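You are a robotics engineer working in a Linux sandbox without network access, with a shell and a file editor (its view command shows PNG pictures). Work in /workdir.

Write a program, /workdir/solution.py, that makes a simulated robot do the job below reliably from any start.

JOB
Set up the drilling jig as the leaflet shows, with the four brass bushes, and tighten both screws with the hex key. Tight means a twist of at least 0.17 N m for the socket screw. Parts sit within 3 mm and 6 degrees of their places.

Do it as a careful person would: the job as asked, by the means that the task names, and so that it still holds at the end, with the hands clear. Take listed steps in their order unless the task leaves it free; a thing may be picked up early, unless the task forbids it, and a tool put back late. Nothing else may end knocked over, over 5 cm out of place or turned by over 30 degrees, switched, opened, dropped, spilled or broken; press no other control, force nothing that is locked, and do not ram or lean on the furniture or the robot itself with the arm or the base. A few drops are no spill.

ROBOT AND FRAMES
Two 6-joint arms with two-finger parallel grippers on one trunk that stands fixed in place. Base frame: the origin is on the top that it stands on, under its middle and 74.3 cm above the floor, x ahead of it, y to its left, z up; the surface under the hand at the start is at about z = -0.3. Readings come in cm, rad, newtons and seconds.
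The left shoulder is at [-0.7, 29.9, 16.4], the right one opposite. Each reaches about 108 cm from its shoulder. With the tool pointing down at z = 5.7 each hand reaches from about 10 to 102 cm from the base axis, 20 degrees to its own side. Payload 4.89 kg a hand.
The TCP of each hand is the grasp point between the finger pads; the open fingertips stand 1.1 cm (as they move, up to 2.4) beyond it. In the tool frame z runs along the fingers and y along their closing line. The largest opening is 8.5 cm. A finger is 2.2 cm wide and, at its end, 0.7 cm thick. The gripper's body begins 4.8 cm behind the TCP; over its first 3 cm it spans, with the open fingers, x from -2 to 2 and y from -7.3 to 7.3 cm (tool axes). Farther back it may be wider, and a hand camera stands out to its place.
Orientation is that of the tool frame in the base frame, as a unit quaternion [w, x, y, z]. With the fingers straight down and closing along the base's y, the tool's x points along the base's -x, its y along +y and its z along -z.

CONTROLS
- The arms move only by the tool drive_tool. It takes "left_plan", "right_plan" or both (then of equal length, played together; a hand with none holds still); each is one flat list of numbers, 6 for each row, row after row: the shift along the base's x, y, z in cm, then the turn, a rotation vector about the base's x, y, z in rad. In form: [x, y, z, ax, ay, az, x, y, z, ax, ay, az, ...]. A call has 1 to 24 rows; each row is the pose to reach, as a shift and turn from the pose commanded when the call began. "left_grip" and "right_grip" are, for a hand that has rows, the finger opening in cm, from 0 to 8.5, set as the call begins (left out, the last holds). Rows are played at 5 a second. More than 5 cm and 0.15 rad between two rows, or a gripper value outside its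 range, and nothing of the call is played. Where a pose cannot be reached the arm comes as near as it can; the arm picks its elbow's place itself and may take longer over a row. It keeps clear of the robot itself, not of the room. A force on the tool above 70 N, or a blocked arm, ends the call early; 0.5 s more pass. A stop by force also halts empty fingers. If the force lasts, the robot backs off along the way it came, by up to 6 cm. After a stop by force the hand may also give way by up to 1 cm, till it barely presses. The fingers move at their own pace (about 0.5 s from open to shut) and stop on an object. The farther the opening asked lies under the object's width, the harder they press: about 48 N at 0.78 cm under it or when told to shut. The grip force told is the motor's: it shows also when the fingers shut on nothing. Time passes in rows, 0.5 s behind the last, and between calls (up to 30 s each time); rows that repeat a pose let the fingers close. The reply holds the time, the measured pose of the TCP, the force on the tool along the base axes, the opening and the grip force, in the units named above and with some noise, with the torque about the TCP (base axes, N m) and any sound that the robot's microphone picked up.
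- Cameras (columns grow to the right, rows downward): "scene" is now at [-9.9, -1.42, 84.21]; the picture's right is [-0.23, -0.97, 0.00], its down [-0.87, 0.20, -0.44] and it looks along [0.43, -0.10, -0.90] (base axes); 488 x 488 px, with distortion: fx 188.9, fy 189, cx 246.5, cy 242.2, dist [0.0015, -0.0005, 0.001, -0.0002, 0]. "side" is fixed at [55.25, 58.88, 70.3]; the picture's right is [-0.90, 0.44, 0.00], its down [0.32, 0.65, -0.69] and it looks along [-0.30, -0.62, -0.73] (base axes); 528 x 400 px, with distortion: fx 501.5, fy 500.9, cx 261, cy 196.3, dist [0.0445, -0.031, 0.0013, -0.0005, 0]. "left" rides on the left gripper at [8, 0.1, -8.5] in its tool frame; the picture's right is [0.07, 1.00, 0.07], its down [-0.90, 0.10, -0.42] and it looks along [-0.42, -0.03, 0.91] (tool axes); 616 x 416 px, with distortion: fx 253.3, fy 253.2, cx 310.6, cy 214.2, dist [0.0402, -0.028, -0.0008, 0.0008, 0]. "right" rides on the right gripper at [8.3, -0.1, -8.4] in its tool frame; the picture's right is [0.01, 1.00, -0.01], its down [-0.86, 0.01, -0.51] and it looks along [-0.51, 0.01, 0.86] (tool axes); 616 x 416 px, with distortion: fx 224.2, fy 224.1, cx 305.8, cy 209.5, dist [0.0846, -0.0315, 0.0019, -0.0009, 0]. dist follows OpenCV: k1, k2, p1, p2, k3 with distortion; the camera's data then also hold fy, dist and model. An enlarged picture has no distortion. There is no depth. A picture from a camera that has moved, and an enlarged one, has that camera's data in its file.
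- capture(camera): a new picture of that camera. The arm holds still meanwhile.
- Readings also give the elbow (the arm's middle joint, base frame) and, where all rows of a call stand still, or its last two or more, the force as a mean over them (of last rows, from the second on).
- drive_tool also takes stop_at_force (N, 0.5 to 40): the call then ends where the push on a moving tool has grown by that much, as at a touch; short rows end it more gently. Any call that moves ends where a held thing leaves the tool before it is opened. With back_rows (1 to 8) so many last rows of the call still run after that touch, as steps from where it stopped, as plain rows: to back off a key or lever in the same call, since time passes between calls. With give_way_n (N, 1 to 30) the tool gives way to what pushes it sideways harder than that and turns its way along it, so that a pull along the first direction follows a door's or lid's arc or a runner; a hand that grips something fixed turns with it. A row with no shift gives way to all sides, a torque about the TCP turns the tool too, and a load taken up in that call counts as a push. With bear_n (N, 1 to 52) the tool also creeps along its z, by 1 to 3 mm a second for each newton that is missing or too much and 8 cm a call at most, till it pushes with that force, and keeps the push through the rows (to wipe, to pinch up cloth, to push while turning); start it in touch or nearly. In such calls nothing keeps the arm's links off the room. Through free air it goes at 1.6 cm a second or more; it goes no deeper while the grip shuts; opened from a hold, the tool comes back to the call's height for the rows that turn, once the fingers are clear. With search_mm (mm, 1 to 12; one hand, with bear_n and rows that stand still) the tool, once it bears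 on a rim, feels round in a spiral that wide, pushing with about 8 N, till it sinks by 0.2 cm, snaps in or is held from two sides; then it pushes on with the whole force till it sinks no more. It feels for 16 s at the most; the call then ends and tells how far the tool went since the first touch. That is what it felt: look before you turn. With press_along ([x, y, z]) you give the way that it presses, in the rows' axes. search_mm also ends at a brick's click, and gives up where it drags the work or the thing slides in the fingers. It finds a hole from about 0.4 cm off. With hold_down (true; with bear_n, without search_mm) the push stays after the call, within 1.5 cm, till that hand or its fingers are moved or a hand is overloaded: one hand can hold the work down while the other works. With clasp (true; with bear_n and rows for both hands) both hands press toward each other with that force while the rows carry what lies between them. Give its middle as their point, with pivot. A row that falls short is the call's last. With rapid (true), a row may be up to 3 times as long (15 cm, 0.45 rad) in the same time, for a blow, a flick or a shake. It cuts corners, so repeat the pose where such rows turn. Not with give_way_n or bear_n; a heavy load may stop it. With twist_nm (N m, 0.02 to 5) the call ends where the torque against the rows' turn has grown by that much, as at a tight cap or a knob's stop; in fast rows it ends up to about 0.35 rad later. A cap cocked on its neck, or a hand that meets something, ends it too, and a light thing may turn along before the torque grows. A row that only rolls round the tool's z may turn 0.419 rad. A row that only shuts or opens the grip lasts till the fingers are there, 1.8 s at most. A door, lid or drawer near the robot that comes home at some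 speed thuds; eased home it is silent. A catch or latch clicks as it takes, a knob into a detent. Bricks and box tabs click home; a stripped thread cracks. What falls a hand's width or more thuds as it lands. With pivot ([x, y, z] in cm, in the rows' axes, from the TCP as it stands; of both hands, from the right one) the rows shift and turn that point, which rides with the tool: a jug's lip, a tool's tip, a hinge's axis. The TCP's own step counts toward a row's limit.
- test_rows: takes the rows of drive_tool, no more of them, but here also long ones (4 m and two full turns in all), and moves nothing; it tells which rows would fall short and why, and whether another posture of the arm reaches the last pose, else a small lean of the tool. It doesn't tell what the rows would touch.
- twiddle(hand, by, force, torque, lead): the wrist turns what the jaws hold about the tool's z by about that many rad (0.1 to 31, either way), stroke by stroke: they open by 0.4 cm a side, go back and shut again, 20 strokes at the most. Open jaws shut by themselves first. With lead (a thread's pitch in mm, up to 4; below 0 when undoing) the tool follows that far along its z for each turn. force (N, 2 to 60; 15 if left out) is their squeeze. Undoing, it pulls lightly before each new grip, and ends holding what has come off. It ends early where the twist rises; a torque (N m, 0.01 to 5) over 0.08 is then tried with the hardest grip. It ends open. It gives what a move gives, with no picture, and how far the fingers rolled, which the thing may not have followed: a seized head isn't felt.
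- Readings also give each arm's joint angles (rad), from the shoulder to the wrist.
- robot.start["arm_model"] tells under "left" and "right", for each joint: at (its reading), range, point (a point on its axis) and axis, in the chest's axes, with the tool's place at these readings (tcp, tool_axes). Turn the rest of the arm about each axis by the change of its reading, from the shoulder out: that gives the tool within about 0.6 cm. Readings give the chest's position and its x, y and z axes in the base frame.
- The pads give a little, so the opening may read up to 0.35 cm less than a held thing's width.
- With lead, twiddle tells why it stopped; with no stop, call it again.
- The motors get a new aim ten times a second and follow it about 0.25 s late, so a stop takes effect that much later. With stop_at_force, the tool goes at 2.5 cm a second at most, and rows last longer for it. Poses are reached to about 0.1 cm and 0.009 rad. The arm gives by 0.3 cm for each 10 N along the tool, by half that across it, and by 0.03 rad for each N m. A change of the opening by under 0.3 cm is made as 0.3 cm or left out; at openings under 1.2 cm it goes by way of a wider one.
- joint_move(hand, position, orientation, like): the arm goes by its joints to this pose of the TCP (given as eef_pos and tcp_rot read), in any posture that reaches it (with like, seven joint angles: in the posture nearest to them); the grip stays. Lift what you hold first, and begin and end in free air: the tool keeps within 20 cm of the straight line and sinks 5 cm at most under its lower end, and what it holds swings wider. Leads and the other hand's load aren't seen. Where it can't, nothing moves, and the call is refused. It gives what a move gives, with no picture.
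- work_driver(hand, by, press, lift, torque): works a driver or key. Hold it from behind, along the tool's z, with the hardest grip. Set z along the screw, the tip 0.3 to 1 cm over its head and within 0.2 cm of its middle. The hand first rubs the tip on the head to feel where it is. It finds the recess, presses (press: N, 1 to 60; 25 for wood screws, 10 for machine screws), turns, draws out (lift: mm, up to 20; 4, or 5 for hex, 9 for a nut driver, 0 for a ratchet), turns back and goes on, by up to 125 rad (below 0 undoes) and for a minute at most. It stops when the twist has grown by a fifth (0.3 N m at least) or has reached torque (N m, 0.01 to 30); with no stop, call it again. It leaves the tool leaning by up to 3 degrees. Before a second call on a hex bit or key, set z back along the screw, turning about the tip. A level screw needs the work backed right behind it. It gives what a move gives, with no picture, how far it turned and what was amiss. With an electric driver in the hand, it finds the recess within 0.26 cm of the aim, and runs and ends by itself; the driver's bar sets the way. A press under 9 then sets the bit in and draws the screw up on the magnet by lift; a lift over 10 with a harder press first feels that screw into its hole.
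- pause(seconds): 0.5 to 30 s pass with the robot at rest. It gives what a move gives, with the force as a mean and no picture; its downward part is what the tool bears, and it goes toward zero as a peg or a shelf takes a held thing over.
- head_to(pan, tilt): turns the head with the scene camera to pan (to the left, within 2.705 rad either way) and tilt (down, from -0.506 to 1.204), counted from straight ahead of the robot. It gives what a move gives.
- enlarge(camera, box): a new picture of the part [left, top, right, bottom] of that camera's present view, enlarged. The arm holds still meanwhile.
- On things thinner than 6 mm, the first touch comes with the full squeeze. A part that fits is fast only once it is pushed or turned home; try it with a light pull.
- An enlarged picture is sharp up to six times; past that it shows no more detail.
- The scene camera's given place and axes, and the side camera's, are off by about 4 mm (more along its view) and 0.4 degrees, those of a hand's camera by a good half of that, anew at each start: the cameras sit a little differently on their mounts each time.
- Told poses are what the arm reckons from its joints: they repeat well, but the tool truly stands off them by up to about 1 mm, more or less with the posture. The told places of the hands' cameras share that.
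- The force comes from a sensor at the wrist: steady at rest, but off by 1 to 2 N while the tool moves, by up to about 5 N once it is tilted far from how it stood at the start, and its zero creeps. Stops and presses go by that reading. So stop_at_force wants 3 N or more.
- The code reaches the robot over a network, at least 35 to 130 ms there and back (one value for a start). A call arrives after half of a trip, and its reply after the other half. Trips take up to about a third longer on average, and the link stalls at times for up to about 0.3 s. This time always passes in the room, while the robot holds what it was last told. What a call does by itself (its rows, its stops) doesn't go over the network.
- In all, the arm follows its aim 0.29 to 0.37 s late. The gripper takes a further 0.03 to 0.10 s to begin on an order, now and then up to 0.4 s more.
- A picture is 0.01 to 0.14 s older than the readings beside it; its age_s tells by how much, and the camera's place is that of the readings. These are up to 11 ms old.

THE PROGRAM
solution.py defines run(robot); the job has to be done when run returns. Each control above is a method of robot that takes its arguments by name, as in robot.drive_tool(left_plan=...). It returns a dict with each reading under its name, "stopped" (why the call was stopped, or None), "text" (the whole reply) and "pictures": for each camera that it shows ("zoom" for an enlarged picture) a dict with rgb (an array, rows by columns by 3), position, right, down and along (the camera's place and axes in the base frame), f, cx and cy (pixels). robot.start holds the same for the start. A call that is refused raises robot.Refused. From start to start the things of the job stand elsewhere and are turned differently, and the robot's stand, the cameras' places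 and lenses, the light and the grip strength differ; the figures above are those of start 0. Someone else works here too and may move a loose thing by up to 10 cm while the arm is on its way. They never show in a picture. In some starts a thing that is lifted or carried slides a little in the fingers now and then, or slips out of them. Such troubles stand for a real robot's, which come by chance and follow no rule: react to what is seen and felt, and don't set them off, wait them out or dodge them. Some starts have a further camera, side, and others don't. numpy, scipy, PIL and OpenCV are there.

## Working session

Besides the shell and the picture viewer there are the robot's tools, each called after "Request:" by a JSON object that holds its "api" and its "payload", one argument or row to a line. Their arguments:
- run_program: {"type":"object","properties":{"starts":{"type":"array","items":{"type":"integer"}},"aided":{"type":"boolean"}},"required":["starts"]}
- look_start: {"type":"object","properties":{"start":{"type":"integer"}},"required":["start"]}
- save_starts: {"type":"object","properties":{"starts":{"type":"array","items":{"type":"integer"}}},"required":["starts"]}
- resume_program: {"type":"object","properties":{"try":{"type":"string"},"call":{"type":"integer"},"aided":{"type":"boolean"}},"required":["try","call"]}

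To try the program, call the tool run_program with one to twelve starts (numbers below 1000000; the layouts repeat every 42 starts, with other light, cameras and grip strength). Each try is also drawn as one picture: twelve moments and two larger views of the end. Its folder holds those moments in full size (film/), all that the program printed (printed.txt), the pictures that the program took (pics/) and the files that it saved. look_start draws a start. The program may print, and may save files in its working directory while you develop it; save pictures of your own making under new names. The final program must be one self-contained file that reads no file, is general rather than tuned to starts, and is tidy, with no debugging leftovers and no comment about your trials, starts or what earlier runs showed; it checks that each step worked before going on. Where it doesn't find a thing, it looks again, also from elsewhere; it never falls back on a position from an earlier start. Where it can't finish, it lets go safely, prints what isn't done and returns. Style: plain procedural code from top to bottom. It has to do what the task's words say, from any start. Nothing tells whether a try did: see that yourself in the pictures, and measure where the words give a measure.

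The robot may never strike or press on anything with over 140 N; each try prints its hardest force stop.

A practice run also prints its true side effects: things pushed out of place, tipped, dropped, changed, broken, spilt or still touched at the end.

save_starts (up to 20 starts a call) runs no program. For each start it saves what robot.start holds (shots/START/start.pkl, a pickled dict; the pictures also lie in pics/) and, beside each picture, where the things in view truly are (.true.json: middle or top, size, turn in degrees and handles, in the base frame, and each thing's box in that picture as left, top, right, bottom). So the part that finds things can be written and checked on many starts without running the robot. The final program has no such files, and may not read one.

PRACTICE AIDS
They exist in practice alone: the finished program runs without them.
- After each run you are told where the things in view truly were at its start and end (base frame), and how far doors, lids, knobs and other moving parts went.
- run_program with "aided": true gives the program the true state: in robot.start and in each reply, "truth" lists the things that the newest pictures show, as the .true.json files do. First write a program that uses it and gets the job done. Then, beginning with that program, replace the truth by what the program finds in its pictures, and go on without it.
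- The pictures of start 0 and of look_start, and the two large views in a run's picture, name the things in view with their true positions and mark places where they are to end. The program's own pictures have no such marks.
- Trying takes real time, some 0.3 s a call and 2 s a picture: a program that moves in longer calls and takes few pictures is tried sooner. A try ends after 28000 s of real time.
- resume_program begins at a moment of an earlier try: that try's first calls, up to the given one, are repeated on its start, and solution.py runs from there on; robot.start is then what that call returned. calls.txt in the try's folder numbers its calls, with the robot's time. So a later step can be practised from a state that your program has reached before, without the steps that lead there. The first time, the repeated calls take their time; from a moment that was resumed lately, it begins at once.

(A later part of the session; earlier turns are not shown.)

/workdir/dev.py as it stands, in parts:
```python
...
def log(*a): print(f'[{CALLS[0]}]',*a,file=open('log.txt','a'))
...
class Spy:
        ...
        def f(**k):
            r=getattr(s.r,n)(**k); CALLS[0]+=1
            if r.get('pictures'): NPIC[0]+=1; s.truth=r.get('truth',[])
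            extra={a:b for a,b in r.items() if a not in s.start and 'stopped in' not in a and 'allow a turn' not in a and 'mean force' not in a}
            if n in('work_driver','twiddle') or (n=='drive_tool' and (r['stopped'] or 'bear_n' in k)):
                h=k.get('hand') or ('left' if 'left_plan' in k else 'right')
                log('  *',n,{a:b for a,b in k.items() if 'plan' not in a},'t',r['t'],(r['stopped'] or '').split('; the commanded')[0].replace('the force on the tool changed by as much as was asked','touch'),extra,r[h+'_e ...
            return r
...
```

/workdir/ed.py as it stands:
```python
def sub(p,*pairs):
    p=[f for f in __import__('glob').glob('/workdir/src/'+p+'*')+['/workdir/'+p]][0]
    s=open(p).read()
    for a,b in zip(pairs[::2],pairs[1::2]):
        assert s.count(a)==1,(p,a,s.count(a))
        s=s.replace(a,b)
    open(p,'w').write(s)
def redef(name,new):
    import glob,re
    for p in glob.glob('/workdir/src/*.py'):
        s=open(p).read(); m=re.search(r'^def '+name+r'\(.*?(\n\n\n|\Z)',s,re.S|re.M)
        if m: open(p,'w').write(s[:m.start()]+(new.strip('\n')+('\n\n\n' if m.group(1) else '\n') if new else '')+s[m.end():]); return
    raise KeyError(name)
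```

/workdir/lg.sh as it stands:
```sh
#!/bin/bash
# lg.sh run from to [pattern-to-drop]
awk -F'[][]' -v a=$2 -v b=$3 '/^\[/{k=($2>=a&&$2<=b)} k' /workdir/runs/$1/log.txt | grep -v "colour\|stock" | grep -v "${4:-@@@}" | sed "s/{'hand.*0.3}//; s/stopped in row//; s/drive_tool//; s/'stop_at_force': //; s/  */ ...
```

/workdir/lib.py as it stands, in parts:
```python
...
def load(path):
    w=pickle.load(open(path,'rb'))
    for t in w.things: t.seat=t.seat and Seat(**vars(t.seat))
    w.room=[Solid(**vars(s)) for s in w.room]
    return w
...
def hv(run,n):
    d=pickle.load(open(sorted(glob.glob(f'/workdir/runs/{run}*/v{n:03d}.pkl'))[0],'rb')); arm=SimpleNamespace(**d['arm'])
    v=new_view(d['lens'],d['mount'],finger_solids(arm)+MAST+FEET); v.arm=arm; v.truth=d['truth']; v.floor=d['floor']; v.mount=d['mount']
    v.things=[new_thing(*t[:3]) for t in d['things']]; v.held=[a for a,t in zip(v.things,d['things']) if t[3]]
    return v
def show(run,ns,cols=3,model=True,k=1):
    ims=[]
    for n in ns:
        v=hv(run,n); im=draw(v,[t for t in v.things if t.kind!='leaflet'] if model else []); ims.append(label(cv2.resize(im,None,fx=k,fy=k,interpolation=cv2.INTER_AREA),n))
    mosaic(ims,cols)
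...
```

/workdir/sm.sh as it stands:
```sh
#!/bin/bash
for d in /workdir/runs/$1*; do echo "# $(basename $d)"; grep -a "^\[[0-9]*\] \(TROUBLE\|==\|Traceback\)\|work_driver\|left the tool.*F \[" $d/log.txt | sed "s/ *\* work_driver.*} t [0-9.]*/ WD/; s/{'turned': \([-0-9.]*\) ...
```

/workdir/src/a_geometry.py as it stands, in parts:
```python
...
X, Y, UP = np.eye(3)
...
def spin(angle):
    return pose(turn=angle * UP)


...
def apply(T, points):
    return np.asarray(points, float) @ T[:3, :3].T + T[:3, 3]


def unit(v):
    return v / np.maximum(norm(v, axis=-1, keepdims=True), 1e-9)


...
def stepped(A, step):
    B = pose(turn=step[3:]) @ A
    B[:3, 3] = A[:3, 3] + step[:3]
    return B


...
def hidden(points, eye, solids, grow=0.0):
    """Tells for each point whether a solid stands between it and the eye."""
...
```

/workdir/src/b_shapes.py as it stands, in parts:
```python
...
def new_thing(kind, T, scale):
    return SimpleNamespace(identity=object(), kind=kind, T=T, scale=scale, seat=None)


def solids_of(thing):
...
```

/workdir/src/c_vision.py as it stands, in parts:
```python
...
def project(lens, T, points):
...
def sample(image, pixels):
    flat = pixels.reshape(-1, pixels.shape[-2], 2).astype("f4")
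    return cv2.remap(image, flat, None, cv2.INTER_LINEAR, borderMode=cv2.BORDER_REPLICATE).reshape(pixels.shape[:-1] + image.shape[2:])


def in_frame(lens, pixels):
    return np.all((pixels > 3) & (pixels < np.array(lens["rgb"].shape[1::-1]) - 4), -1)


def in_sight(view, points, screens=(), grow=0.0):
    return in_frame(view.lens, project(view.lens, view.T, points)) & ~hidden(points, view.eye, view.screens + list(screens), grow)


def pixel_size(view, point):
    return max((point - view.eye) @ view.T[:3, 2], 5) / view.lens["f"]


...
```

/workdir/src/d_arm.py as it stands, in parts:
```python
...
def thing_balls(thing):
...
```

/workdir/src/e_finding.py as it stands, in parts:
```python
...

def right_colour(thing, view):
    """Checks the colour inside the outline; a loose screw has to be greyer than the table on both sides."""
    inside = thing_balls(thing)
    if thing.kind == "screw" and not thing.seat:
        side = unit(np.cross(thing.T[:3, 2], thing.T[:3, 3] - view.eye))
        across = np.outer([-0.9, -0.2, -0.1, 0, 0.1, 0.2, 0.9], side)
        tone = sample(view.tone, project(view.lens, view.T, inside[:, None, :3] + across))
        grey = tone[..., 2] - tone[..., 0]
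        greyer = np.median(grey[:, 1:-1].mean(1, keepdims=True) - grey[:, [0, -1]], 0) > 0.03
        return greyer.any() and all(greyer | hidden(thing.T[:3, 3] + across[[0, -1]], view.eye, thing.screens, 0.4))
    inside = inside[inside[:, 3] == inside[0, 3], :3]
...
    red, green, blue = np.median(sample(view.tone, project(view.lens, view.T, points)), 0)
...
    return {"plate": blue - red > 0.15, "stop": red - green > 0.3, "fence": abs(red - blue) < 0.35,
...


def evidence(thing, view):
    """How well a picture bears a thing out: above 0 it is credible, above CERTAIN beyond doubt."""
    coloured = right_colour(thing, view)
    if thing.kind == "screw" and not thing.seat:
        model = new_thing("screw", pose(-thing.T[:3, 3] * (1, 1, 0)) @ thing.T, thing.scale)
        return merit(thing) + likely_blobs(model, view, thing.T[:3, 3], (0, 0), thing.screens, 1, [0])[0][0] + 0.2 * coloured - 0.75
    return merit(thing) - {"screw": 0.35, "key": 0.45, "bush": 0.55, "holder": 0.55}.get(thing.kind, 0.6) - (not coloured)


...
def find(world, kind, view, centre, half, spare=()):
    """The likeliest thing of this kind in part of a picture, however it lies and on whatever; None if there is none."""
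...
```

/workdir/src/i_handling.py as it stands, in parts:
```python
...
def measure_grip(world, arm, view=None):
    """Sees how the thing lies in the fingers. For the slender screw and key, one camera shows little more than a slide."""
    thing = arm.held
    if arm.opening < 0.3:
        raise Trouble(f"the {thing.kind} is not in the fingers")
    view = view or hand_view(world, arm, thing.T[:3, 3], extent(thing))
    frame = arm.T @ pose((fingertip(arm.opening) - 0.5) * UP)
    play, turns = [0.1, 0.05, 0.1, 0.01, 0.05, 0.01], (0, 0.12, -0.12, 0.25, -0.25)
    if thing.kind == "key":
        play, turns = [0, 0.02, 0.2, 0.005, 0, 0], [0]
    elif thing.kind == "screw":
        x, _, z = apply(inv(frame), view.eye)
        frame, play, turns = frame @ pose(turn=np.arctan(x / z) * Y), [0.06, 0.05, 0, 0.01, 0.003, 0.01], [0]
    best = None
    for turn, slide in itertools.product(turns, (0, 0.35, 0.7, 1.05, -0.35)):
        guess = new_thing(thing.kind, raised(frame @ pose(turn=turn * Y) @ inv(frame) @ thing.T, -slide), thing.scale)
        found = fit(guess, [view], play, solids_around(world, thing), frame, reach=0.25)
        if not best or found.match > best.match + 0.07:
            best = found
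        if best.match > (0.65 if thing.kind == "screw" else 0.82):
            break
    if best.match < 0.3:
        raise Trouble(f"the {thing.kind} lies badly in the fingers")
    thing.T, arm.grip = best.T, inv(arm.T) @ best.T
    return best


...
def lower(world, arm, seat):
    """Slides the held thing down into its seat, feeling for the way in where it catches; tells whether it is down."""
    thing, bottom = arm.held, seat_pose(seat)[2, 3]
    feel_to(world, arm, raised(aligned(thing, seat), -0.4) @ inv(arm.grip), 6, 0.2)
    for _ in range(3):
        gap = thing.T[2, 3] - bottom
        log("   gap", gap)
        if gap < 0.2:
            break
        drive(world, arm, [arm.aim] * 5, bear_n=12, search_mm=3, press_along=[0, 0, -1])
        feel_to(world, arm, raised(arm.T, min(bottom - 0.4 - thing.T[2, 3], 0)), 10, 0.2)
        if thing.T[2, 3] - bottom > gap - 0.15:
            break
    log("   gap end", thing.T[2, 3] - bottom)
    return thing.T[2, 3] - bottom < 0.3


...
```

```bash
cd /workdir && python3 - <<'E'
from ed import *
sub('i_','found.match > best.match + 0.07:','found.match > best.match + 0.04 + 0.1 * abs(slide):',
'''    for _ in range(3):
        gap = thing''','''    for _ in range(1 if thing.kind == "screw" else 3):
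        gap = thing''',
'''    for _ in range(3):
        line_up''','''    for _ in range(1 if thing.kind == "screw" else 3):
        line_up''')
redef('right_colour','''
def blueness(view, points):
    tone = sample(view.tone, project(view.lens, view.T, points))
    return tone[..., 2] - tone[..., 0]


def stands_out(screw, view):
    """A seated screw is a grey head with plain blue plate all round it; a loose one is greyer than the table on both sides."""
    if screw.seat:
        ring = np.array([apply(spin(a), X) for a in np.arange(36) * np.pi / 18])
        head, plate = (apply(screw.T, screw.scale * (radius * ring + height * UP)) for radius, height in ((0.47, 2.1), (1.3, 1.0)))
        plate = plate[in_sight(view, plate + 0.4 * UP, screw.screens) & in_sight(view, plate, solids_of(screw), 0.15)]
        if len(plate) < 8:
            return False
        bluer = np.sort(blueness(view, plate)) - np.median(blueness(view, head))
        return np.median(bluer) > 0.12 and bluer[1] > 0.3 * np.median(bluer)
    across = np.outer([-0.9, -0.2, -0.1, 0, 0.1, 0.2, 0.9], unit(np.cross(screw.T[:3, 2], screw.T[:3, 3] - view.eye)))
    grey = blueness(view, thing_balls(screw)[:, None, :3] + across)
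    greyer = np.median(grey[:, 1:-1].mean(1, keepdims=True) - grey[:, [0, -1]], 0) > 0.03
    return greyer.any() and all(greyer | hidden(screw.T[:3, 3] + across[[0, -1]], view.eye, screw.screens, 0.4))


def right_colour(thing, view):
    if thing.kind == "screw":
        return stands_out(thing, view)
    inside = thing_balls(thing)
    inside = inside[inside[:, 3] == inside[0, 3], :3]
    points = np.vstack([inside + 0.55 * side + 0.6 * UP for side in (X, -X, Y, -Y)])
    red, green, blue = np.median(sample(view.tone, project(view.lens, view.T, points)), 0)
    glares = red > np.log(260)
    return {"plate": blue - red > 0.15, "stop": red - green > 0.3, "fence": abs(red - blue) < 0.35,
            "key": green - blue > 0.35, "bush": glares or (red - blue > 0.38 and green - blue > 0.21)}.get(thing.kind, True)
''')
sub('e_','{"screw": 0.35, "key"','{"screw": 0.4, "key"')
E
./sm.sh 036_start2;  W=200 ./lg.sh 036_start2 180 460 "measure_grip\|install\|free_hand\|^\[[0-9]*\] TROUBLE\| off \|look_at\|forget" | sed 's/tilt 84.2//g; s/s1.00//g; s/\[<screw[^>]*>\]//' | head -90
```

```text
# 036_start2
20: get_bearings;58: fence;89: stop;150: plate;181: screw;194: ! the screw is not where it was seen;210: ! the screw is not where it was seen;228: ! the screw is not where it was seen;296: screw;326: ! the fingers missed the screw;333: ! there is no way to grasp the screw;345: ! there is no way to grasp the screw;363: ! the fingers missed the screw;368: ! the screw is not where it was seen;418: ! the screw is not where it was seen;449: ! the fingers met something beside the screw;460: ! the screw is not where it was seen;460: free_hand;461: park;

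[181] confirm <plate [ 33.38 -47.79 3.6 ] yaw -88.2 tilt 0.0 m0.99 s0.89> [ 0.03 -0.04 0.01 0. 0. 0. ]
[181] put left seat(jig,[ 33.35 -47.76 3.59]) -> None
[184] find screw [ 17.39 -34.55 0.13] [26 26] -> <screw [ 21.64 -40.1 0.18] yaw 103.7  m0.81 >
[185] find screw [ 21.64 -40.1 0.18] [3 3] -> <screw [ 21.63 -40.1 0.18] yaw 103.2  m0.63 >
[185] search_by_hand screw 5 -> <screw [ 21.63 -40.1 0.18] yaw 103.2  m0.63 >
[188] find screw [ 21.63 -40.1 0.18] [12 12]  -> <screw [ 23.26 -36.96 2.01] yaw -147.4  m0.43 >
[189] inspect <screw [ 23.35 -37.06 2.01] yaw -139.1  m0.29 > -0.02
[189] halfway_seat <screw [ 23.35 -37.06 2.01] yaw -139.1  m0.63 > [seat(plate,[ 34.58 -45.42 4.66])] inf -> seat(table,[19. -9.85 0.17])
[189] grasp <screw [ 23.35 -37.06 2.01] yaw -139.1  m0.63 > plan(left 1.83 1.85 zin[ 1. 0. -0.1])
[193] find screw [ 23.35 -37.06 2.01] [12 12]  -> <screw [ 15.5 -34.52 0.17] yaw 93.9  m0.47 >
[194] inspect <screw [ 15.61 -34.51 0.17] yaw 89.2  m0.34 > -0.13
[194] pick <screw [ 15.5 -34.52 0.17] yaw 93.9  m0.63 > [seat(table,[19. -9.85 0.77])] TROUBLE the screw is not where it was seen
[198] find screw [ 15.41 -26.68 0.13] [26 26] -> <screw [ 21.64 -40.05 0.18] yaw 103.1  m0.74 >
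[199] find screw [ 21.64 -40.05 0.18] [3 3] -> <screw [ 21.66 -40.06 0.18] yaw 103.2  m0.74 >
[199] search_by_hand screw 5 -> <screw [ 21.66 -40.06 0.18] yaw 103.2  m0.74 >
[203] inspect <screw [ 21.7 -40.03 0.17] yaw 103.3  m0.73 > 0.51
[203] halfway_seat <screw [ 21.7 -40.03 0.17] yaw 103.3  m0.74 > [seat(plate,[ 34.58 -45.42 4.66])] inf -> seat(table,[19. -9.85 0.17])
[203] grasp <screw [ 21.7 -40.03 0.17] yaw 103.3  m0.74 > plan(left 2.66 2.72 zin[ 0.99 0.15 -0.07])
[209] find screw [ 21.7 -40.03 0.17] [12 12]  -> <screw [ 28.95 -34.67 0.17] yaw 1.1  m0.47 s0.80>
[210] inspect <screw [ 28.97 -34.71 0.18] yaw 2.1  m0.37 s0.75> -0.12
[210] pick <screw [ 28.95 -34.67 0.17] yaw 1.1  m0.74 > [seat(table,[19. -9.85 0.77])] TROUBLE the screw is not where it was seen
[214] find screw [ 26.2 -32.28 0.13] [26 26] -> <screw [ 21.68 -40.01 0.18] yaw 102.7  m0.73 >
[215] find screw [ 21.68 -40.01 0.18] [3 3] -> <screw [ 21.71 -40.04 0.18] yaw 103.1  m0.73 >
[215] search_by_hand screw 5 -> <screw [ 21.71 -40.04 0.18] yaw 103.1  m0.73 >
[219] inspect <screw [ 21.74 -40.08 0.18] yaw 103.2  m0.74 > 0.55
[219] halfway_seat <screw [ 21.74 -40.08 0.18] yaw 103.2  m0.73 > [seat(plate,[ 34.58 -45.42 4.66])] inf -> seat(table,[19. -9.85 0.17])
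[219] grasp <screw [ 21.74 -40.08 0.18] yaw 103.2  m0.73 > plan(left 2.78 2.83 zin[ 0.99 0.15 -0.07])
[223] find screw [ 21.74 -40.08 0.18] [12 12]  -> <screw [ 22.99 -40.15 2.01] yaw 105.2  m0.45 s0.82>
[224] inspect <screw [ 22.95 -40.2 2.01] yaw 103.1  m0.38 s0.79> -0.04
[224] grasp <screw [ 22.95 -40.2 2.01] yaw 103.1  m0.73 > plan(left 1.89 2.23 zin[ 0.98 0.15 -0.13])
[228] find screw [ 22.95 -40.2 2.01] [12 12]  -> None
[228] pick <screw [ 22.95 -40.2 2.01] yaw 103.1  m0.73 > [seat(table,[19. -9.85 0.77])] TROUBLE the screw is not where it was seen
[232] find screw [ 16.02 -43.13 0.13] [26 26] -> None
[235] find screw [ 33.44 -31.73 0.13] [26 26] -> <screw [ 37.1 -37.36 2.01] yaw 97.5  m0.41 >
[236] find screw [ 37.1 -37.36 2.01] [3 3] -> <screw [ 36.54 -37.42 2.01] yaw 90.5  m0.35 >
[245] find screw [ 17.79 -89.58 0.13] [26 26] -> <screw [ -6.57 -89.83 0.17] yaw -99.8  m0.46 >
[246] find screw [ -6.57 -89.83 0.17] [3 3] -> <screw [ -6.45 -89.95 0.17] yaw -98.0  m0.26 >
[249] find screw [ -0.76 -62.27 0.13] [26 26] -> None
[252] find screw [ 31.24 -97.94 0.13] [26 26] -> None
[252] search_by_hand screw 5 TROUBLE no screw is to be seen
[252] grasp <screw [ 45.62 -57.44 0.18] yaw 98.7  m0.49 > plan(right 1.81 3.26 zin[ 0.76 -0. -0.64])
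[256] find screw [ 45.62 -57.44 0.18] [12 12]  -> <screw [ 45.5 -58.22 0.17] yaw -89.0  m0.20 >
[257] inspect <screw [ 45.52 -58.2 0.17] yaw -88.3  m0.21 > 0.16
[257] grasp <screw [ 45.52 -58.2 0.17] yaw -88.3  m0.49 > plan(right 2.11 4.16 zin[ 0.85 -0. -0.52])
[263] find screw [ 45.52 -58.2 0.17] [12 12]  -> <screw [ 44.7 -56.76 0.17] yaw -69.4  m0.56 >
[264] inspect <screw [ 44.76 -56.77 0.21] yaw -71.6  m0.64 > 0.66
[264] grasp <screw [ 44.76 -56.77 0.21] yaw -71.6  m0.49 > plan(right 2.18 4.93 zin[ 0.92 0. -0.39])
[269] inspect <screw [ 44.72 -56.82 0.2 ] yaw -71.0  m0.56 > 0.58
[273] * {4} t 428.1 4 (right hand): touch {} [45.5, -58.94, 2.25] F [2.2, -0.4, 1.1] M [0.04, 0.29, 0.11] 2.85
[273] deeper -0.26646619521130877
[276] pick <screw [ 44.76 -56.8 4.19] yaw -69.7  m0.49 > [seat(plate,[ 34.58 -45.42 4.66])] -> right
[292] gap -0.4323107153634709
[292] gap end -0.4323107153634709
[296] confirm <screw [ 34.59 -45.31 3.37] yaw -88.3 tilt 0.0 m0.56 s0.61> [0.04 0.05 0.03 0. 0. 0. ]
[296] put right seat(plate,[ 34.54 -45.36 3.34]) -> None
[299] find screw [ 0.8 -75.11 0.13] [26 26] -> None
[302] find screw [ 19.42 -93.71 0.13] [26 26] -> None
[305] find screw [ 11.47 -58.75 0.13] [26 26] -> <screw [ 14.21 -51.87 0.17] yaw 33.0  m0.38 >
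[306] find screw [ 14.21 -51.87 0.17] [3 3] -> None
[309] find screw [ 42.74 -67.39 0.13] [26 26] -> <screw [ 37.35 -57.04 2.01] yaw -91.6  m0.53 >
[310] find screw [ 37.35 -57.04 2.01] [3 3] -> <screw [ 35.93 -58.69 2.01] yaw 1.7  m0.36 >
[310] search_by_hand screw 14 -> <screw [ 35.93 -58.69 2.01] yaw 1.7  m0.36 >
[310] grasp <screw [ 35.93 -58.69 2.01] yaw 1.7  m0.36 > plan(right 1.67 3.45 zin[ 0.65 0.38 -0.66])
[314] find screw [ 35.93 -58.69 2.01] [12 12]  -> <screw [ 37.31 -57.87 2.01] yaw -91.1  m0.45 >
[315] inspect <screw [ 37.3 -57.92 2.01] yaw -87.3  m0.47 > 0.16
[315] grasp <screw [ 37.3 -57.92 2.01] yaw -87.3  m0.36 > plan(right 1.86 2.53 zin[ 0.54 -0. -0.84])
[320] inspect <screw [ 37.26 -57.74 2.01] yaw -88.1  m0.45 > 0.16
[324] * {4} t 514.4 4 (right hand): touch {} [37.34, -60.63, 3.77] F [4.1, -0.8, 0.9] M [0.01, 0.31, 0.53] 2.77
[324] deeper -0.27838429564782574
[326] pick <screw [ 37.26 -57.74 2.01] yaw -88.1  m0.36 > [seat(plate,[ 34.68 -50.02 4.72])] TROUBLE the fingers missed the screw
[328] grasp <screw [ 37.26 -57.74 2.01] yaw -88.1  m0.36 > plan(right 2.10 2.77 zin[ 0.54 0. -0.84])
[333] inspect <screw [ 37.24 -57.85 2.01] yaw 96.7  m0.32 s0.88> -0.01
[333] grasp <screw [ 37.24 -57.85 2.01] yaw 96.7  m0.36 > None
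[333] pick <screw [ 37.24 -57.85 2.01] yaw 96.7  m0.36 > [seat(plate,[ 34.68 -50.02 4.72])] TROUBLE there is no way to grasp the screw
[337] find screw [ 37.24 -57.85 2.01] [12 12]  -> <screw [ 37.35 -57.02 2.01] yaw -93.9  m0.59 >
[338] inspect <screw [ 37.34 -57.06 2.01] yaw -86.4  m0.51 > 0.18
[338] grasp <screw [ 37.34 -57.06 2.01] yaw -86.4  m0.36 > plan(right 2.30 3.23 zin[ 0.56 -0.32 -0.76])
[344] find screw [ 37.34 -57.06 2.01] [12 12]  -> <screw [ 48.62 -62.28 0.18] yaw -87.1  m0.42 >
[345] inspect <screw [ 48.68 -62.25 0.18] yaw -88.7  m0.31 > 0.03
[345] grasp <screw [ 48.68 -62.25 0.18] yaw -88.7  m0.36 > None
[345] pick <screw [ 48.68 -62.25 0.18] yaw -88.7  m0.36 > [seat(plate,[ 34.68 -50.02 4.72])] TROUBLE there is no way to grasp the screw
[350] inspect <screw [ 48.79 -62.34 0.18] yaw -86.9  m0.29 s0.95> -0.05
[350] halfway_seat <screw [ 48.79 -62.34 0.18] yaw -86.9  m0.36 > [seat(plate,[ 34.68 -50.02 4.72])] inf -> seat(table,[ 43. -81.85 0.17])
[350] grasp <screw [ 48.79 -62.34 0.18] yaw -86.9  m0.36 > plan(right 4.21 4.23 zin[ 0.73 0.68 -0.07])
[356] find screw [ 48.79 -62.34 0.18] [12 12]  -> <screw [ 48.72 -62.29 0.17] yaw -87.4  m0.51 >
[357] inspect <screw [ 48.72 -62.27 0.17] yaw -90.9  m0.42 > -0.07
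[361] * {4} t 567.8 6 (right hand): touch {} [47.44, -62.29, 2.07] F [1.1, 0.5, 0.0] M [0.0, 0.01, 0.04] 5.88
[361] deeper -0.14639411917271117
[363] pick <screw [ 48.72 -62.27 0.17] yaw -90.9  m0.36 > [seat(table,[ 43. -81.85 0.77])] TROUBLE the fingers missed the screw
[368] find screw [ 48.72 -62.27 0.17] [12 12]  -> None
```

```bash
cd /workdir && python3 -c "
from lib import *
show('036_start2',[185,188,189,203,209,223,310,315,324-4,338,345,357],3,True,.7)"
```

```text
(no output)
```

View /workdir/pics/a.png

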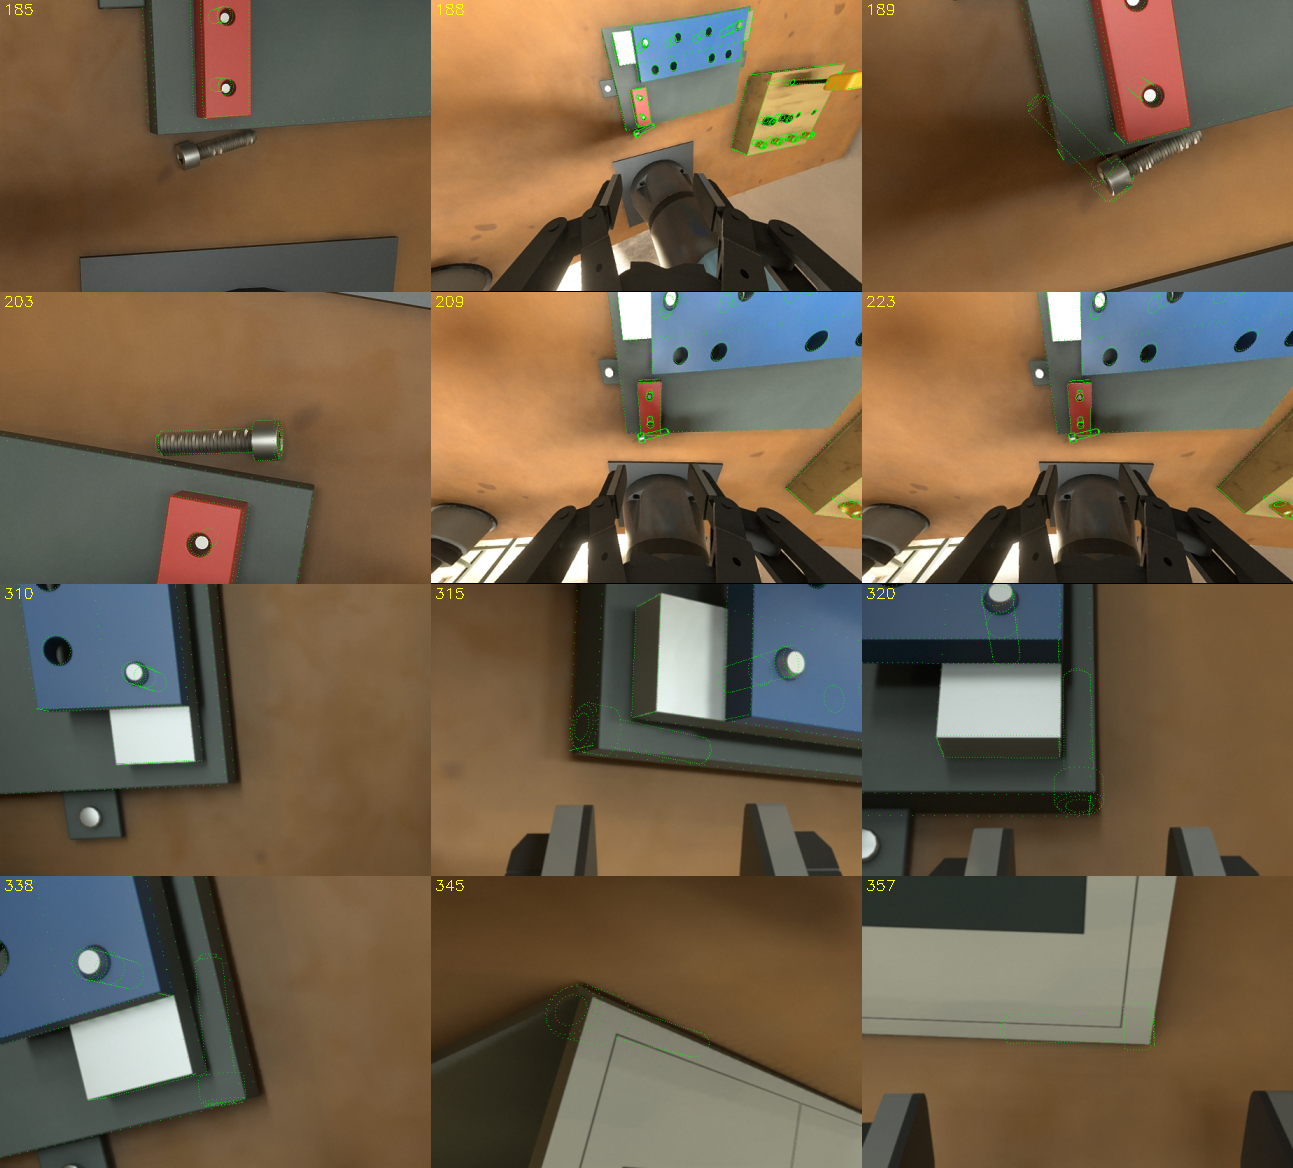

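```bash
cd /workdir && cat > t.py <<'E'
from lib import *
from multiprocessing import Pool
fs=[f for r in ('031','032','033','034','035','036') for f in glob.glob(f'runs/{r}*/v*.pkl')]
def one(f):
    d=pickle.load(open(f,'rb'))
    if 'dist' in d['lens'] or any(t[3] for t in d['things']): return []
    run,n=f.split('/')[1],int(f.split('/v')[-1][:-4]); v=hv(run,n); out=[]
    w=SimpleNamespace(things=[t for t in v.things if t.kind!='screw'],scale=[t for t in v.things if t.kind=='jig'][0].scale,floor=v.floor,room=[])
    c=v.eye+v.T[:3,2]*(v.floor-v.eye[2])/v.T[2,2]
    if pixel_size(v,c)>.045 or v.T[2,2]>-.2: return []
    S=[np.array(t['centre']) for t in v.truth if t['name']=='socket screw' and t['tilt']>60 and in_frame(v.lens,project(v.lens,v.T,t['centre']))]
    if not S and n%3: return []
    for p in S[:1] or [c]:
        th=find(w,'screw',v,p,(3,3) if S else (6,6))
        if th and not th.seat: out.append((bool(S) and norm(th.T[:3,3]-p)<.7,run,n,th.T,th.scale,evidence(th,v),th.seen))
        elif S: out.append((None,run,n))
    return out
R=sum(Pool(os.cpu_count()).map(one,fs),[])
pickle.dump(R,open('/tmp/S.pkl','wb'))
print([sum(r[0]==k for r in R) for k in (True,False,None)],[r[1:] for r in R if r[0] is None])
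E
time python3 t.py
```

```text
[np.int64(76), np.int64(7), 7] [('031_start2', 148), ('036_start12', 325), ('036_start13', 240), ('036_start7', 274), ('036_start2', 418), ('036_start2', 224), ('036_start2', 150)]
real	1m52.905s
user	2m58.702s
sys	0m2.991s
```

```bash
cd /workdir && cat > t.py <<'E'
from lib import *
R=[r for r in pickle.load(open('/tmp/S.pkl','rb')) if r[0] is not None]
def thread(screw, view, full=False):
    facing = unit(apply(inv(screw.T), view.eye) * (1, 1, 0))
    lines = np.array([0.36 * apply(spin(a), facing) for a in np.linspace(-1.4, 1.4, 9)])[:, None] + np.outer(np.arange(-1.7, 1.1, 0.02), UP)
    tone = sample(np.log(view.rgb.mean(2,dtype='f4')+40), project(view.lens, view.T, apply(screw.T, screw.scale * lines)))
    sp = np.abs(np.fft.rfft(np.diff(tone,axis=1) * np.hanning(139), 400))
    fr=np.arange(sp.shape[1])/400/.02
    p=sp.mean(0); b=(fr>7.3)&(fr<8.7)
    return p[b].max(), p[b].max()/np.median(p[(fr>4)&(fr<11)]), fr[b][p[b].argmax()]
rng=np.random.default_rng(0); N=[]
for ok,run,n,T,sc,ev,seen in sorted(R,key=lambda r:r[0]):
    v=hv(run,n); t=new_thing('screw',T,sc); m=thread(t,v)
    if not ok or m[1]<6: print(ok,run,n,'ev %.2f'%ev,np.array(m),'px %.3f sin %.2f'%(pixel_size(v,T[:3,3]),norm(np.cross(T[:3,2],unit(T[:3,3]-v.eye)))))
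    for k in range(15):
        u=new_thing('screw',stepped(T,np.r_[apply(spin(rng.uniform(0,7)),X*rng.uniform(3.5,6)),0,0,rng.uniform(0,7)]),sc)
        if in_frame(v.lens,project(v.lens,v.T,u.T[:3,3])): N.append(thread(u,v)[:2])
print(len(N),np.percentile(N,[50,90,99,100],axis=0))
print(np.percentile([thread(new_thing('screw',r[3],r[4]),hv(r[1],r[2])) for r in R if r[0]],[10,50,90],axis=0))
E
time python3 t.py
```

```text
False 036_start12 240 ev 0.09 [0.07 1.3  8.62] px 0.020 sin 0.80
False 036_start9 144 ev 0.20 [0.09 1.02 8.62] px 0.024 sin 1.00
False 036_start5 150 ev 0.05 [0.03 1.18 7.37] px 0.042 sin 1.00
False 036_start2 333 ev 0.06 [0.07 1.33 8.25] px 0.020 sin 0.99
False 036_start2 315 ev 0.06 [0.06 1.41 7.88] px 0.020 sin 0.95
False 036_start2 460 ev 0.25 [0.06 1.31 8.  ] px 0.016 sin 0.84
False 036_start2 236 ev 0.06 [0.18 2.58 7.5 ] px 0.040 sin 0.86
True 031_start1 205 ev 0.58 [1.31 4.51 8.  ] px 0.027 sin 1.00
True 031_start1 164 ev 0.05 [0.74 2.71 7.88] px 0.033 sin 0.98
True 031_start1 212 ev 0.35 [0.56 2.36 7.88] px 0.022 sin 0.86
True 031_start1 272 ev 0.38 [0.32 2.19 8.  ] px 0.022 sin 0.89
True 031_start1 200 ev 0.55 [0.95 4.4  8.  ] px 0.025 sin 0.92
True 031_start4 189 ev 0.73 [1.14 4.44 8.  ] px 0.021 sin 0.96
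True 031_start4 230 ev 0.77 [1.3  5.88 8.  ] px 0.022 sin 0.98
True 031_start4 200 ev 0.69 [0.27 3.43 7.75] px 0.022 sin 0.59
True 031_start2 183 ev 0.35 [0.43 3.01 8.  ] px 0.026 sin 0.81
True 031_start2 216 ev 0.69 [0.33 4.19 8.  ] px 0.021 sin 0.84
True 031_start2 194 ev 0.52 [0.3  3.22 8.  ] px 0.021 sin 0.88
True 031_start2 230 ev 0.65 [0.46 5.82 8.  ] px 0.021 sin 0.86
True 036_start12 145 ev 0.39 [1.21 5.39 8.  ] px 0.020 sin 0.96
True 036_start12 213 ev 0.08 [0.09 1.21 7.37] px 0.021 sin 0.38
True 036_start12 257 ev 0.22 [1.25 2.46 7.88] px 0.031 sin 1.00
True 036_start12 294 ev 0.31 [0.07 1.03 7.37] px 0.021 sin 0.48
True 036_start12 140 ev 0.38 [0.9  4.2  8.12] px 0.020 sin 1.00
True 036_start12 165 ev 0.36 [0.7  5.04 7.88] px 0.023 sin 0.88
True 036_start9 326 ev 0.77 [0.56 5.3  8.  ] px 0.023 sin 0.92
True 036_start9 201 ev 0.65 [0.24 2.06 8.  ] px 0.038 sin 0.99
True 036_start9 303 ev 0.65 [0.52 3.98 8.  ] px 0.023 sin 0.98
True 036_start9 186 ev 0.19 [0.11 1.21 8.12] px 0.023 sin 0.82
True 036_start11 192 ev 0.88 [0.91 3.45 8.12] px 0.020 sin 0.99
True 036_start11 178 ev 0.90 [1.09 4.27 8.12] px 0.020 sin 0.99
True 036_start6 176 ev 1.00 [0.82 4.17 7.88] px 0.029 sin 0.87
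True 036_start6 147 ev 0.72 [0.33 1.29 7.5 ] px 0.023 sin 0.69
True 036_start13 196 ev 0.68 [0.3  1.84 8.  ] px 0.019 sin 0.48
True 036_start13 252 ev 0.60 [1.23 5.64 7.88] px 0.034 sin 0.92
True 036_start7 283 ev 0.50 [0.71 2.   8.25] px 0.023 sin 0.99
True 036_start7 249 ev 0.88 [0.75 3.8  8.  ] px 0.024 sin 0.85
True 036_start5 210 ev 0.67 [0.34 1.59 8.  ] px 0.035 sin 1.00
True 036_start5 229 ev 0.72 [0.56 2.09 8.  ] px 0.022 sin 0.93
True 036_start5 244 ev 0.64 [0.42 2.24 8.  ] px 0.020 sin 0.91
True 036_start5 249 ev 0.74 [0.7  1.91 8.  ] px 0.025 sin 0.96
True 036_start5 219 ev 0.77 [0.43 1.65 8.  ] px 0.024 sin 0.94
True 036_start5 224 ev 0.74 [0.67 2.84 8.  ] px 0.021 sin 0.95
True 036_start5 239 ev 0.62 [0.41 2.05 8.  ] px 0.021 sin 0.86
True 036_start5 214 ev 0.70 [0.55 1.82 8.  ] px 0.025 sin 0.96
True 036_start5 234 ev 0.70 [0.35 1.91 8.  ] px 0.024 sin 0.94
True 036_start2 455 ev 0.49 [0.81 2.87 8.  ] px 0.023 sin 0.92
True 036_start2 203 ev 0.51 [2.58 4.23 8.  ] px 0.025 sin 0.96
True 036_start2 189 ev 0.29 [2.72 5.36 8.  ] px 0.028 sin 0.97
True 036_start2 257 ev 0.29 [0.23 3.93 8.  ] px 0.019 sin 0.67
True 036_start2 414 ev 0.29 [0.05 1.2  7.37] px 0.034 sin 0.64
True 036_start2 215 ev 0.55 [1.39 2.29 8.  ] px 0.041 sin 0.91
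True 036_start2 199 ev 0.56 [1.4  2.33 8.  ] px 0.042 sin 0.91
True 036_start2 269 ev 0.59 [0.11 1.98 7.88] px 0.021 sin 0.67
True 036_start2 439 ev 0.56 [0.11 1.48 8.  ] px 0.024 sin 0.63
True 036_start2 264 ev 0.65 [0.07 1.49 8.  ] px 0.020 sin 0.57
True 036_start2 185 ev 0.44 [1.21 3.   8.  ] px 0.038 sin 0.93
True 036_start2 435 ev 0.11 [0.07 1.25 7.88] px 0.037 sin 0.78
1072 [[0.06 1.22]
 [0.2  1.46]
 [0.79 1.72]
 [2.14 2.48]]
[[0.17 1.54 7.88]
 [0.88 4.2  8.  ]
 [1.72 8.38 8.  ]]
real	0m7.741s
user	0m7.417s
sys	0m0.222s
```

```bash
cd /workdir && cat > t.py <<'E'
from lib import *
R=[r for r in pickle.load(open('/tmp/S.pkl','rb')) if r[0] is not None]
def thread(screw, view):
    facing = unit(apply(inv(screw.T), view.eye) * (1, 1, 0))
    along=np.arange(-1.8, 1.2, 0.02)
    lines = np.array([0.38 * apply(spin(np.arcsin(a)), facing) for a in np.linspace(-1, 1, 13)])[:, None] + np.outer(along, UP)
    tone = sample(view.rgb.mean(2,dtype='f4'), project(view.lens, view.T, apply(screw.T, screw.scale * lines)))
    out=[]
    r=tone[:,3:-3]*2-tone[:,6:]-tone[:,:-6]
    for x in (r,np.sign(r),np.tanh(r/4),np.tanh(r/10)):
        p=np.abs(x@np.exp(2j*np.pi*np.outer(along[3:-3],[7.8,7.9,8,8.1,8.2])))**2/((x*x).sum(1,keepdims=True)+1)/x.shape[1]*2
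        out+=[p.mean(0).max(),np.sort(p,0)[-4:].mean(0).max()]
    return out
rng=np.random.default_rng(0); N=[];P=[];F=[]
for ok,run,n,T,sc,ev,seen in sorted(R,key=lambda r:r[0]):
    v=hv(run,n); t=new_thing('screw',T,sc); m=thread(t,v); s=norm(np.cross(T[:3,2],unit(T[:3,3]-v.eye)))
    if ok and s>.8: P.append(m)
    if not ok: F.append(m)
    if ok and m[4]<.12: print(run,n,np.array(m),'px %.3f sin %.2f'%(pixel_size(v,T[:3,3]),s))
    for k in range(15):
        u=new_thing('screw',stepped(T,np.r_[apply(spin(rng.uniform(0,7)),X*rng.uniform(4,6)),0,0,rng.uniform(0,7)]),sc)
        if in_frame(v.lens,project(v.lens,v.T,u.T[:3,3])): N.append(thread(u,v))
np.set_printoptions(precision=3)
print(np.percentile(N,[50,99,100],axis=0));print(np.max(F,0));print(np.percentile(P,[0,3,10,50],axis=0))
E
time python3 t.py
```

```text
036_start12 213 [0.02 0.03 0.02 0.04 0.02 0.04 0.02 0.04] px 0.021 sin 0.38
036_start12 294 [0.02 0.04 0.02 0.03 0.02 0.05 0.02 0.04] px 0.021 sin 0.48
036_start9 186 [0.04 0.07 0.04 0.08 0.04 0.08 0.04 0.08] px 0.023 sin 0.82
036_start6 147 [0.08 0.16 0.06 0.16 0.07 0.16 0.07 0.16] px 0.023 sin 0.69
036_start13 196 [0.09 0.22 0.06 0.15 0.08 0.23 0.09 0.25] px 0.019 sin 0.48
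036_start5 210 [0.1  0.24 0.09 0.2  0.11 0.24 0.1  0.23] px 0.035 sin 1.00
036_start2 414 [0.02 0.05 0.03 0.05 0.02 0.05 0.02 0.04] px 0.034 sin 0.64
036_start2 269 [0.07 0.18 0.06 0.14 0.07 0.2  0.07 0.19] px 0.021 sin 0.67
036_start2 439 [0.09 0.23 0.09 0.25 0.11 0.27 0.09 0.23] px 0.024 sin 0.63
036_start2 264 [0.03 0.06 0.02 0.06 0.03 0.08 0.03 0.06] px 0.020 sin 0.57
036_start2 435 [0.01 0.03 0.02 0.04 0.02 0.05 0.01 0.03] px 0.037 sin 0.78
[[0.054 0.11  0.044 0.092 0.052 0.11  0.044 0.092]
 [0.099 0.201 0.078 0.165 0.094 0.199 0.086 0.178]
 [0.118 0.227 0.093 0.188 0.111 0.223 0.111 0.202]]
[0.073 0.142 0.053 0.116 0.068 0.137 0.063 0.126]
[[0.039 0.073 0.036 0.082 0.04  0.081 0.037 0.079]
 [0.105 0.236 0.109 0.204 0.14  0.276 0.154 0.309]
 [0.174 0.399 0.145 0.343 0.181 0.399 0.192 0.424]
 [0.363 0.686 0.324 0.585 0.38  0.658 0.393 0.693]]
real	0m6.532s
user	0m6.410s
sys	0m0.135s
```

```bash
cd /workdir && W=220 ./lg.sh 036_start7 275 300 "install\|free_hand\|^\[[0-9]*\] TROUBLE" | sed 's/tilt 84.2//g; s/s1.00//g; s/\[<screw[^>]*>\]//' | head -20; grep -a "left the tool.*F \[" runs/03*/log.txt | sed 's/log.txt//; s/\* drive_tool//; s/stopped in row//; s/the held thing left the tool//; s/F \[.*//' | cut -c6-170; ls runs/036_start7 | grep -v pkl
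```

```text
[276] look_at <screw [ 22.98 -12.64 0.16] yaw 13.6  m0.59 > -> right
[278] inspect <screw [ 23.01 -12.72 0.18] yaw 13.8  m0.76 s0.87> 0.41
[278] halfway_seat <screw [ 23.01 -12.72 0.18] yaw 13.8  m0.59 > [seat(plate,[33.92 -0.44 4.8 ])] inf -> seat(table,[49. 30.62 0.16])
[278] grasp <screw [ 23.01 -12.72 0.18] yaw 13.8  m0.59 > plan(right 2.08 2.27 zin[ 0.92 0. -0.39])
[283] inspect <screw [ 22.99 -12.71 0.17] yaw 13.7  m0.60 > 0.52
[287] * {4} t 438.9 5 (right hand): touch {} [21.52, -13.09, 2.26] F [0.2, -0.5, 1.8] M [0.09, 0.03, 0.01] 2.36
[287] deeper -0.0824160919813739
[290] measure_grip right -> <screw [ 23.02 -12.73 3.96] yaw 13.8 tilt 69.9 m0.66 s0.14>
[290] pick <screw [ 23.02 -12.73 3.96] yaw 13.8 tilt 69.9 m0.59 > [seat(table,[49. 30.62 0.76])] -> right
[294] * {} t 453.1 16 (right hand): the held thing left the tool {'heard': 'thud'} [50.42, 20.83, 36.23] F [-0.3, 0.3, -0.5] M [0.03, -0.07, -0.01] 0.0
[294] put right seat(table,[49. 30.62 0.16]) TROUBLE 16 (right hand): the held thing left the tool; the commanded pose is now the measured one
[295] forget <screw [51.23 23.13 34.96] yaw 57.3 tilt 64.2 m0.59 > -> None
[300] find screw [43.81 27.19 0.11] [26 26] -> <screw [45.22 11.63 0.16] yaw 83.6  m0.57 s0.94>
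030_start1/:[194]    {} t 293.2  6 (right hand):  {'heard': 'thud'} [54.96, -32.45, 22.51] 
030_start4/:[165]    {} t 242.7  12 (right hand):  {} [32.04, 6.2, 10.64] 
036_start12/:[156]    {} t 233.2  24 (right hand):  {'heard': 'thud'} [20.32, 15.88, 11.68] 
036_start12/:[530]    {} t 1198.9  14 (left hand):  {'heard': 'thud, thud'} [34.71, -24.09, 17.74] 
036_start7/:[121]    {} t 177.0  16 (right hand):  {} [21.42, 0.92, 8.17] 
036_start7/:[294]    {} t 453.1  16 (right hand):  {'heard': 'thud'} [50.42, 20.83, 36.23] 
036_start9/:[196]    {} t 291.3  8 (left hand):  {} [35.95, -25.82, 12.96] 
calls.txt
film
film.png
log.txt
pics
printed.txt
solution.py
```

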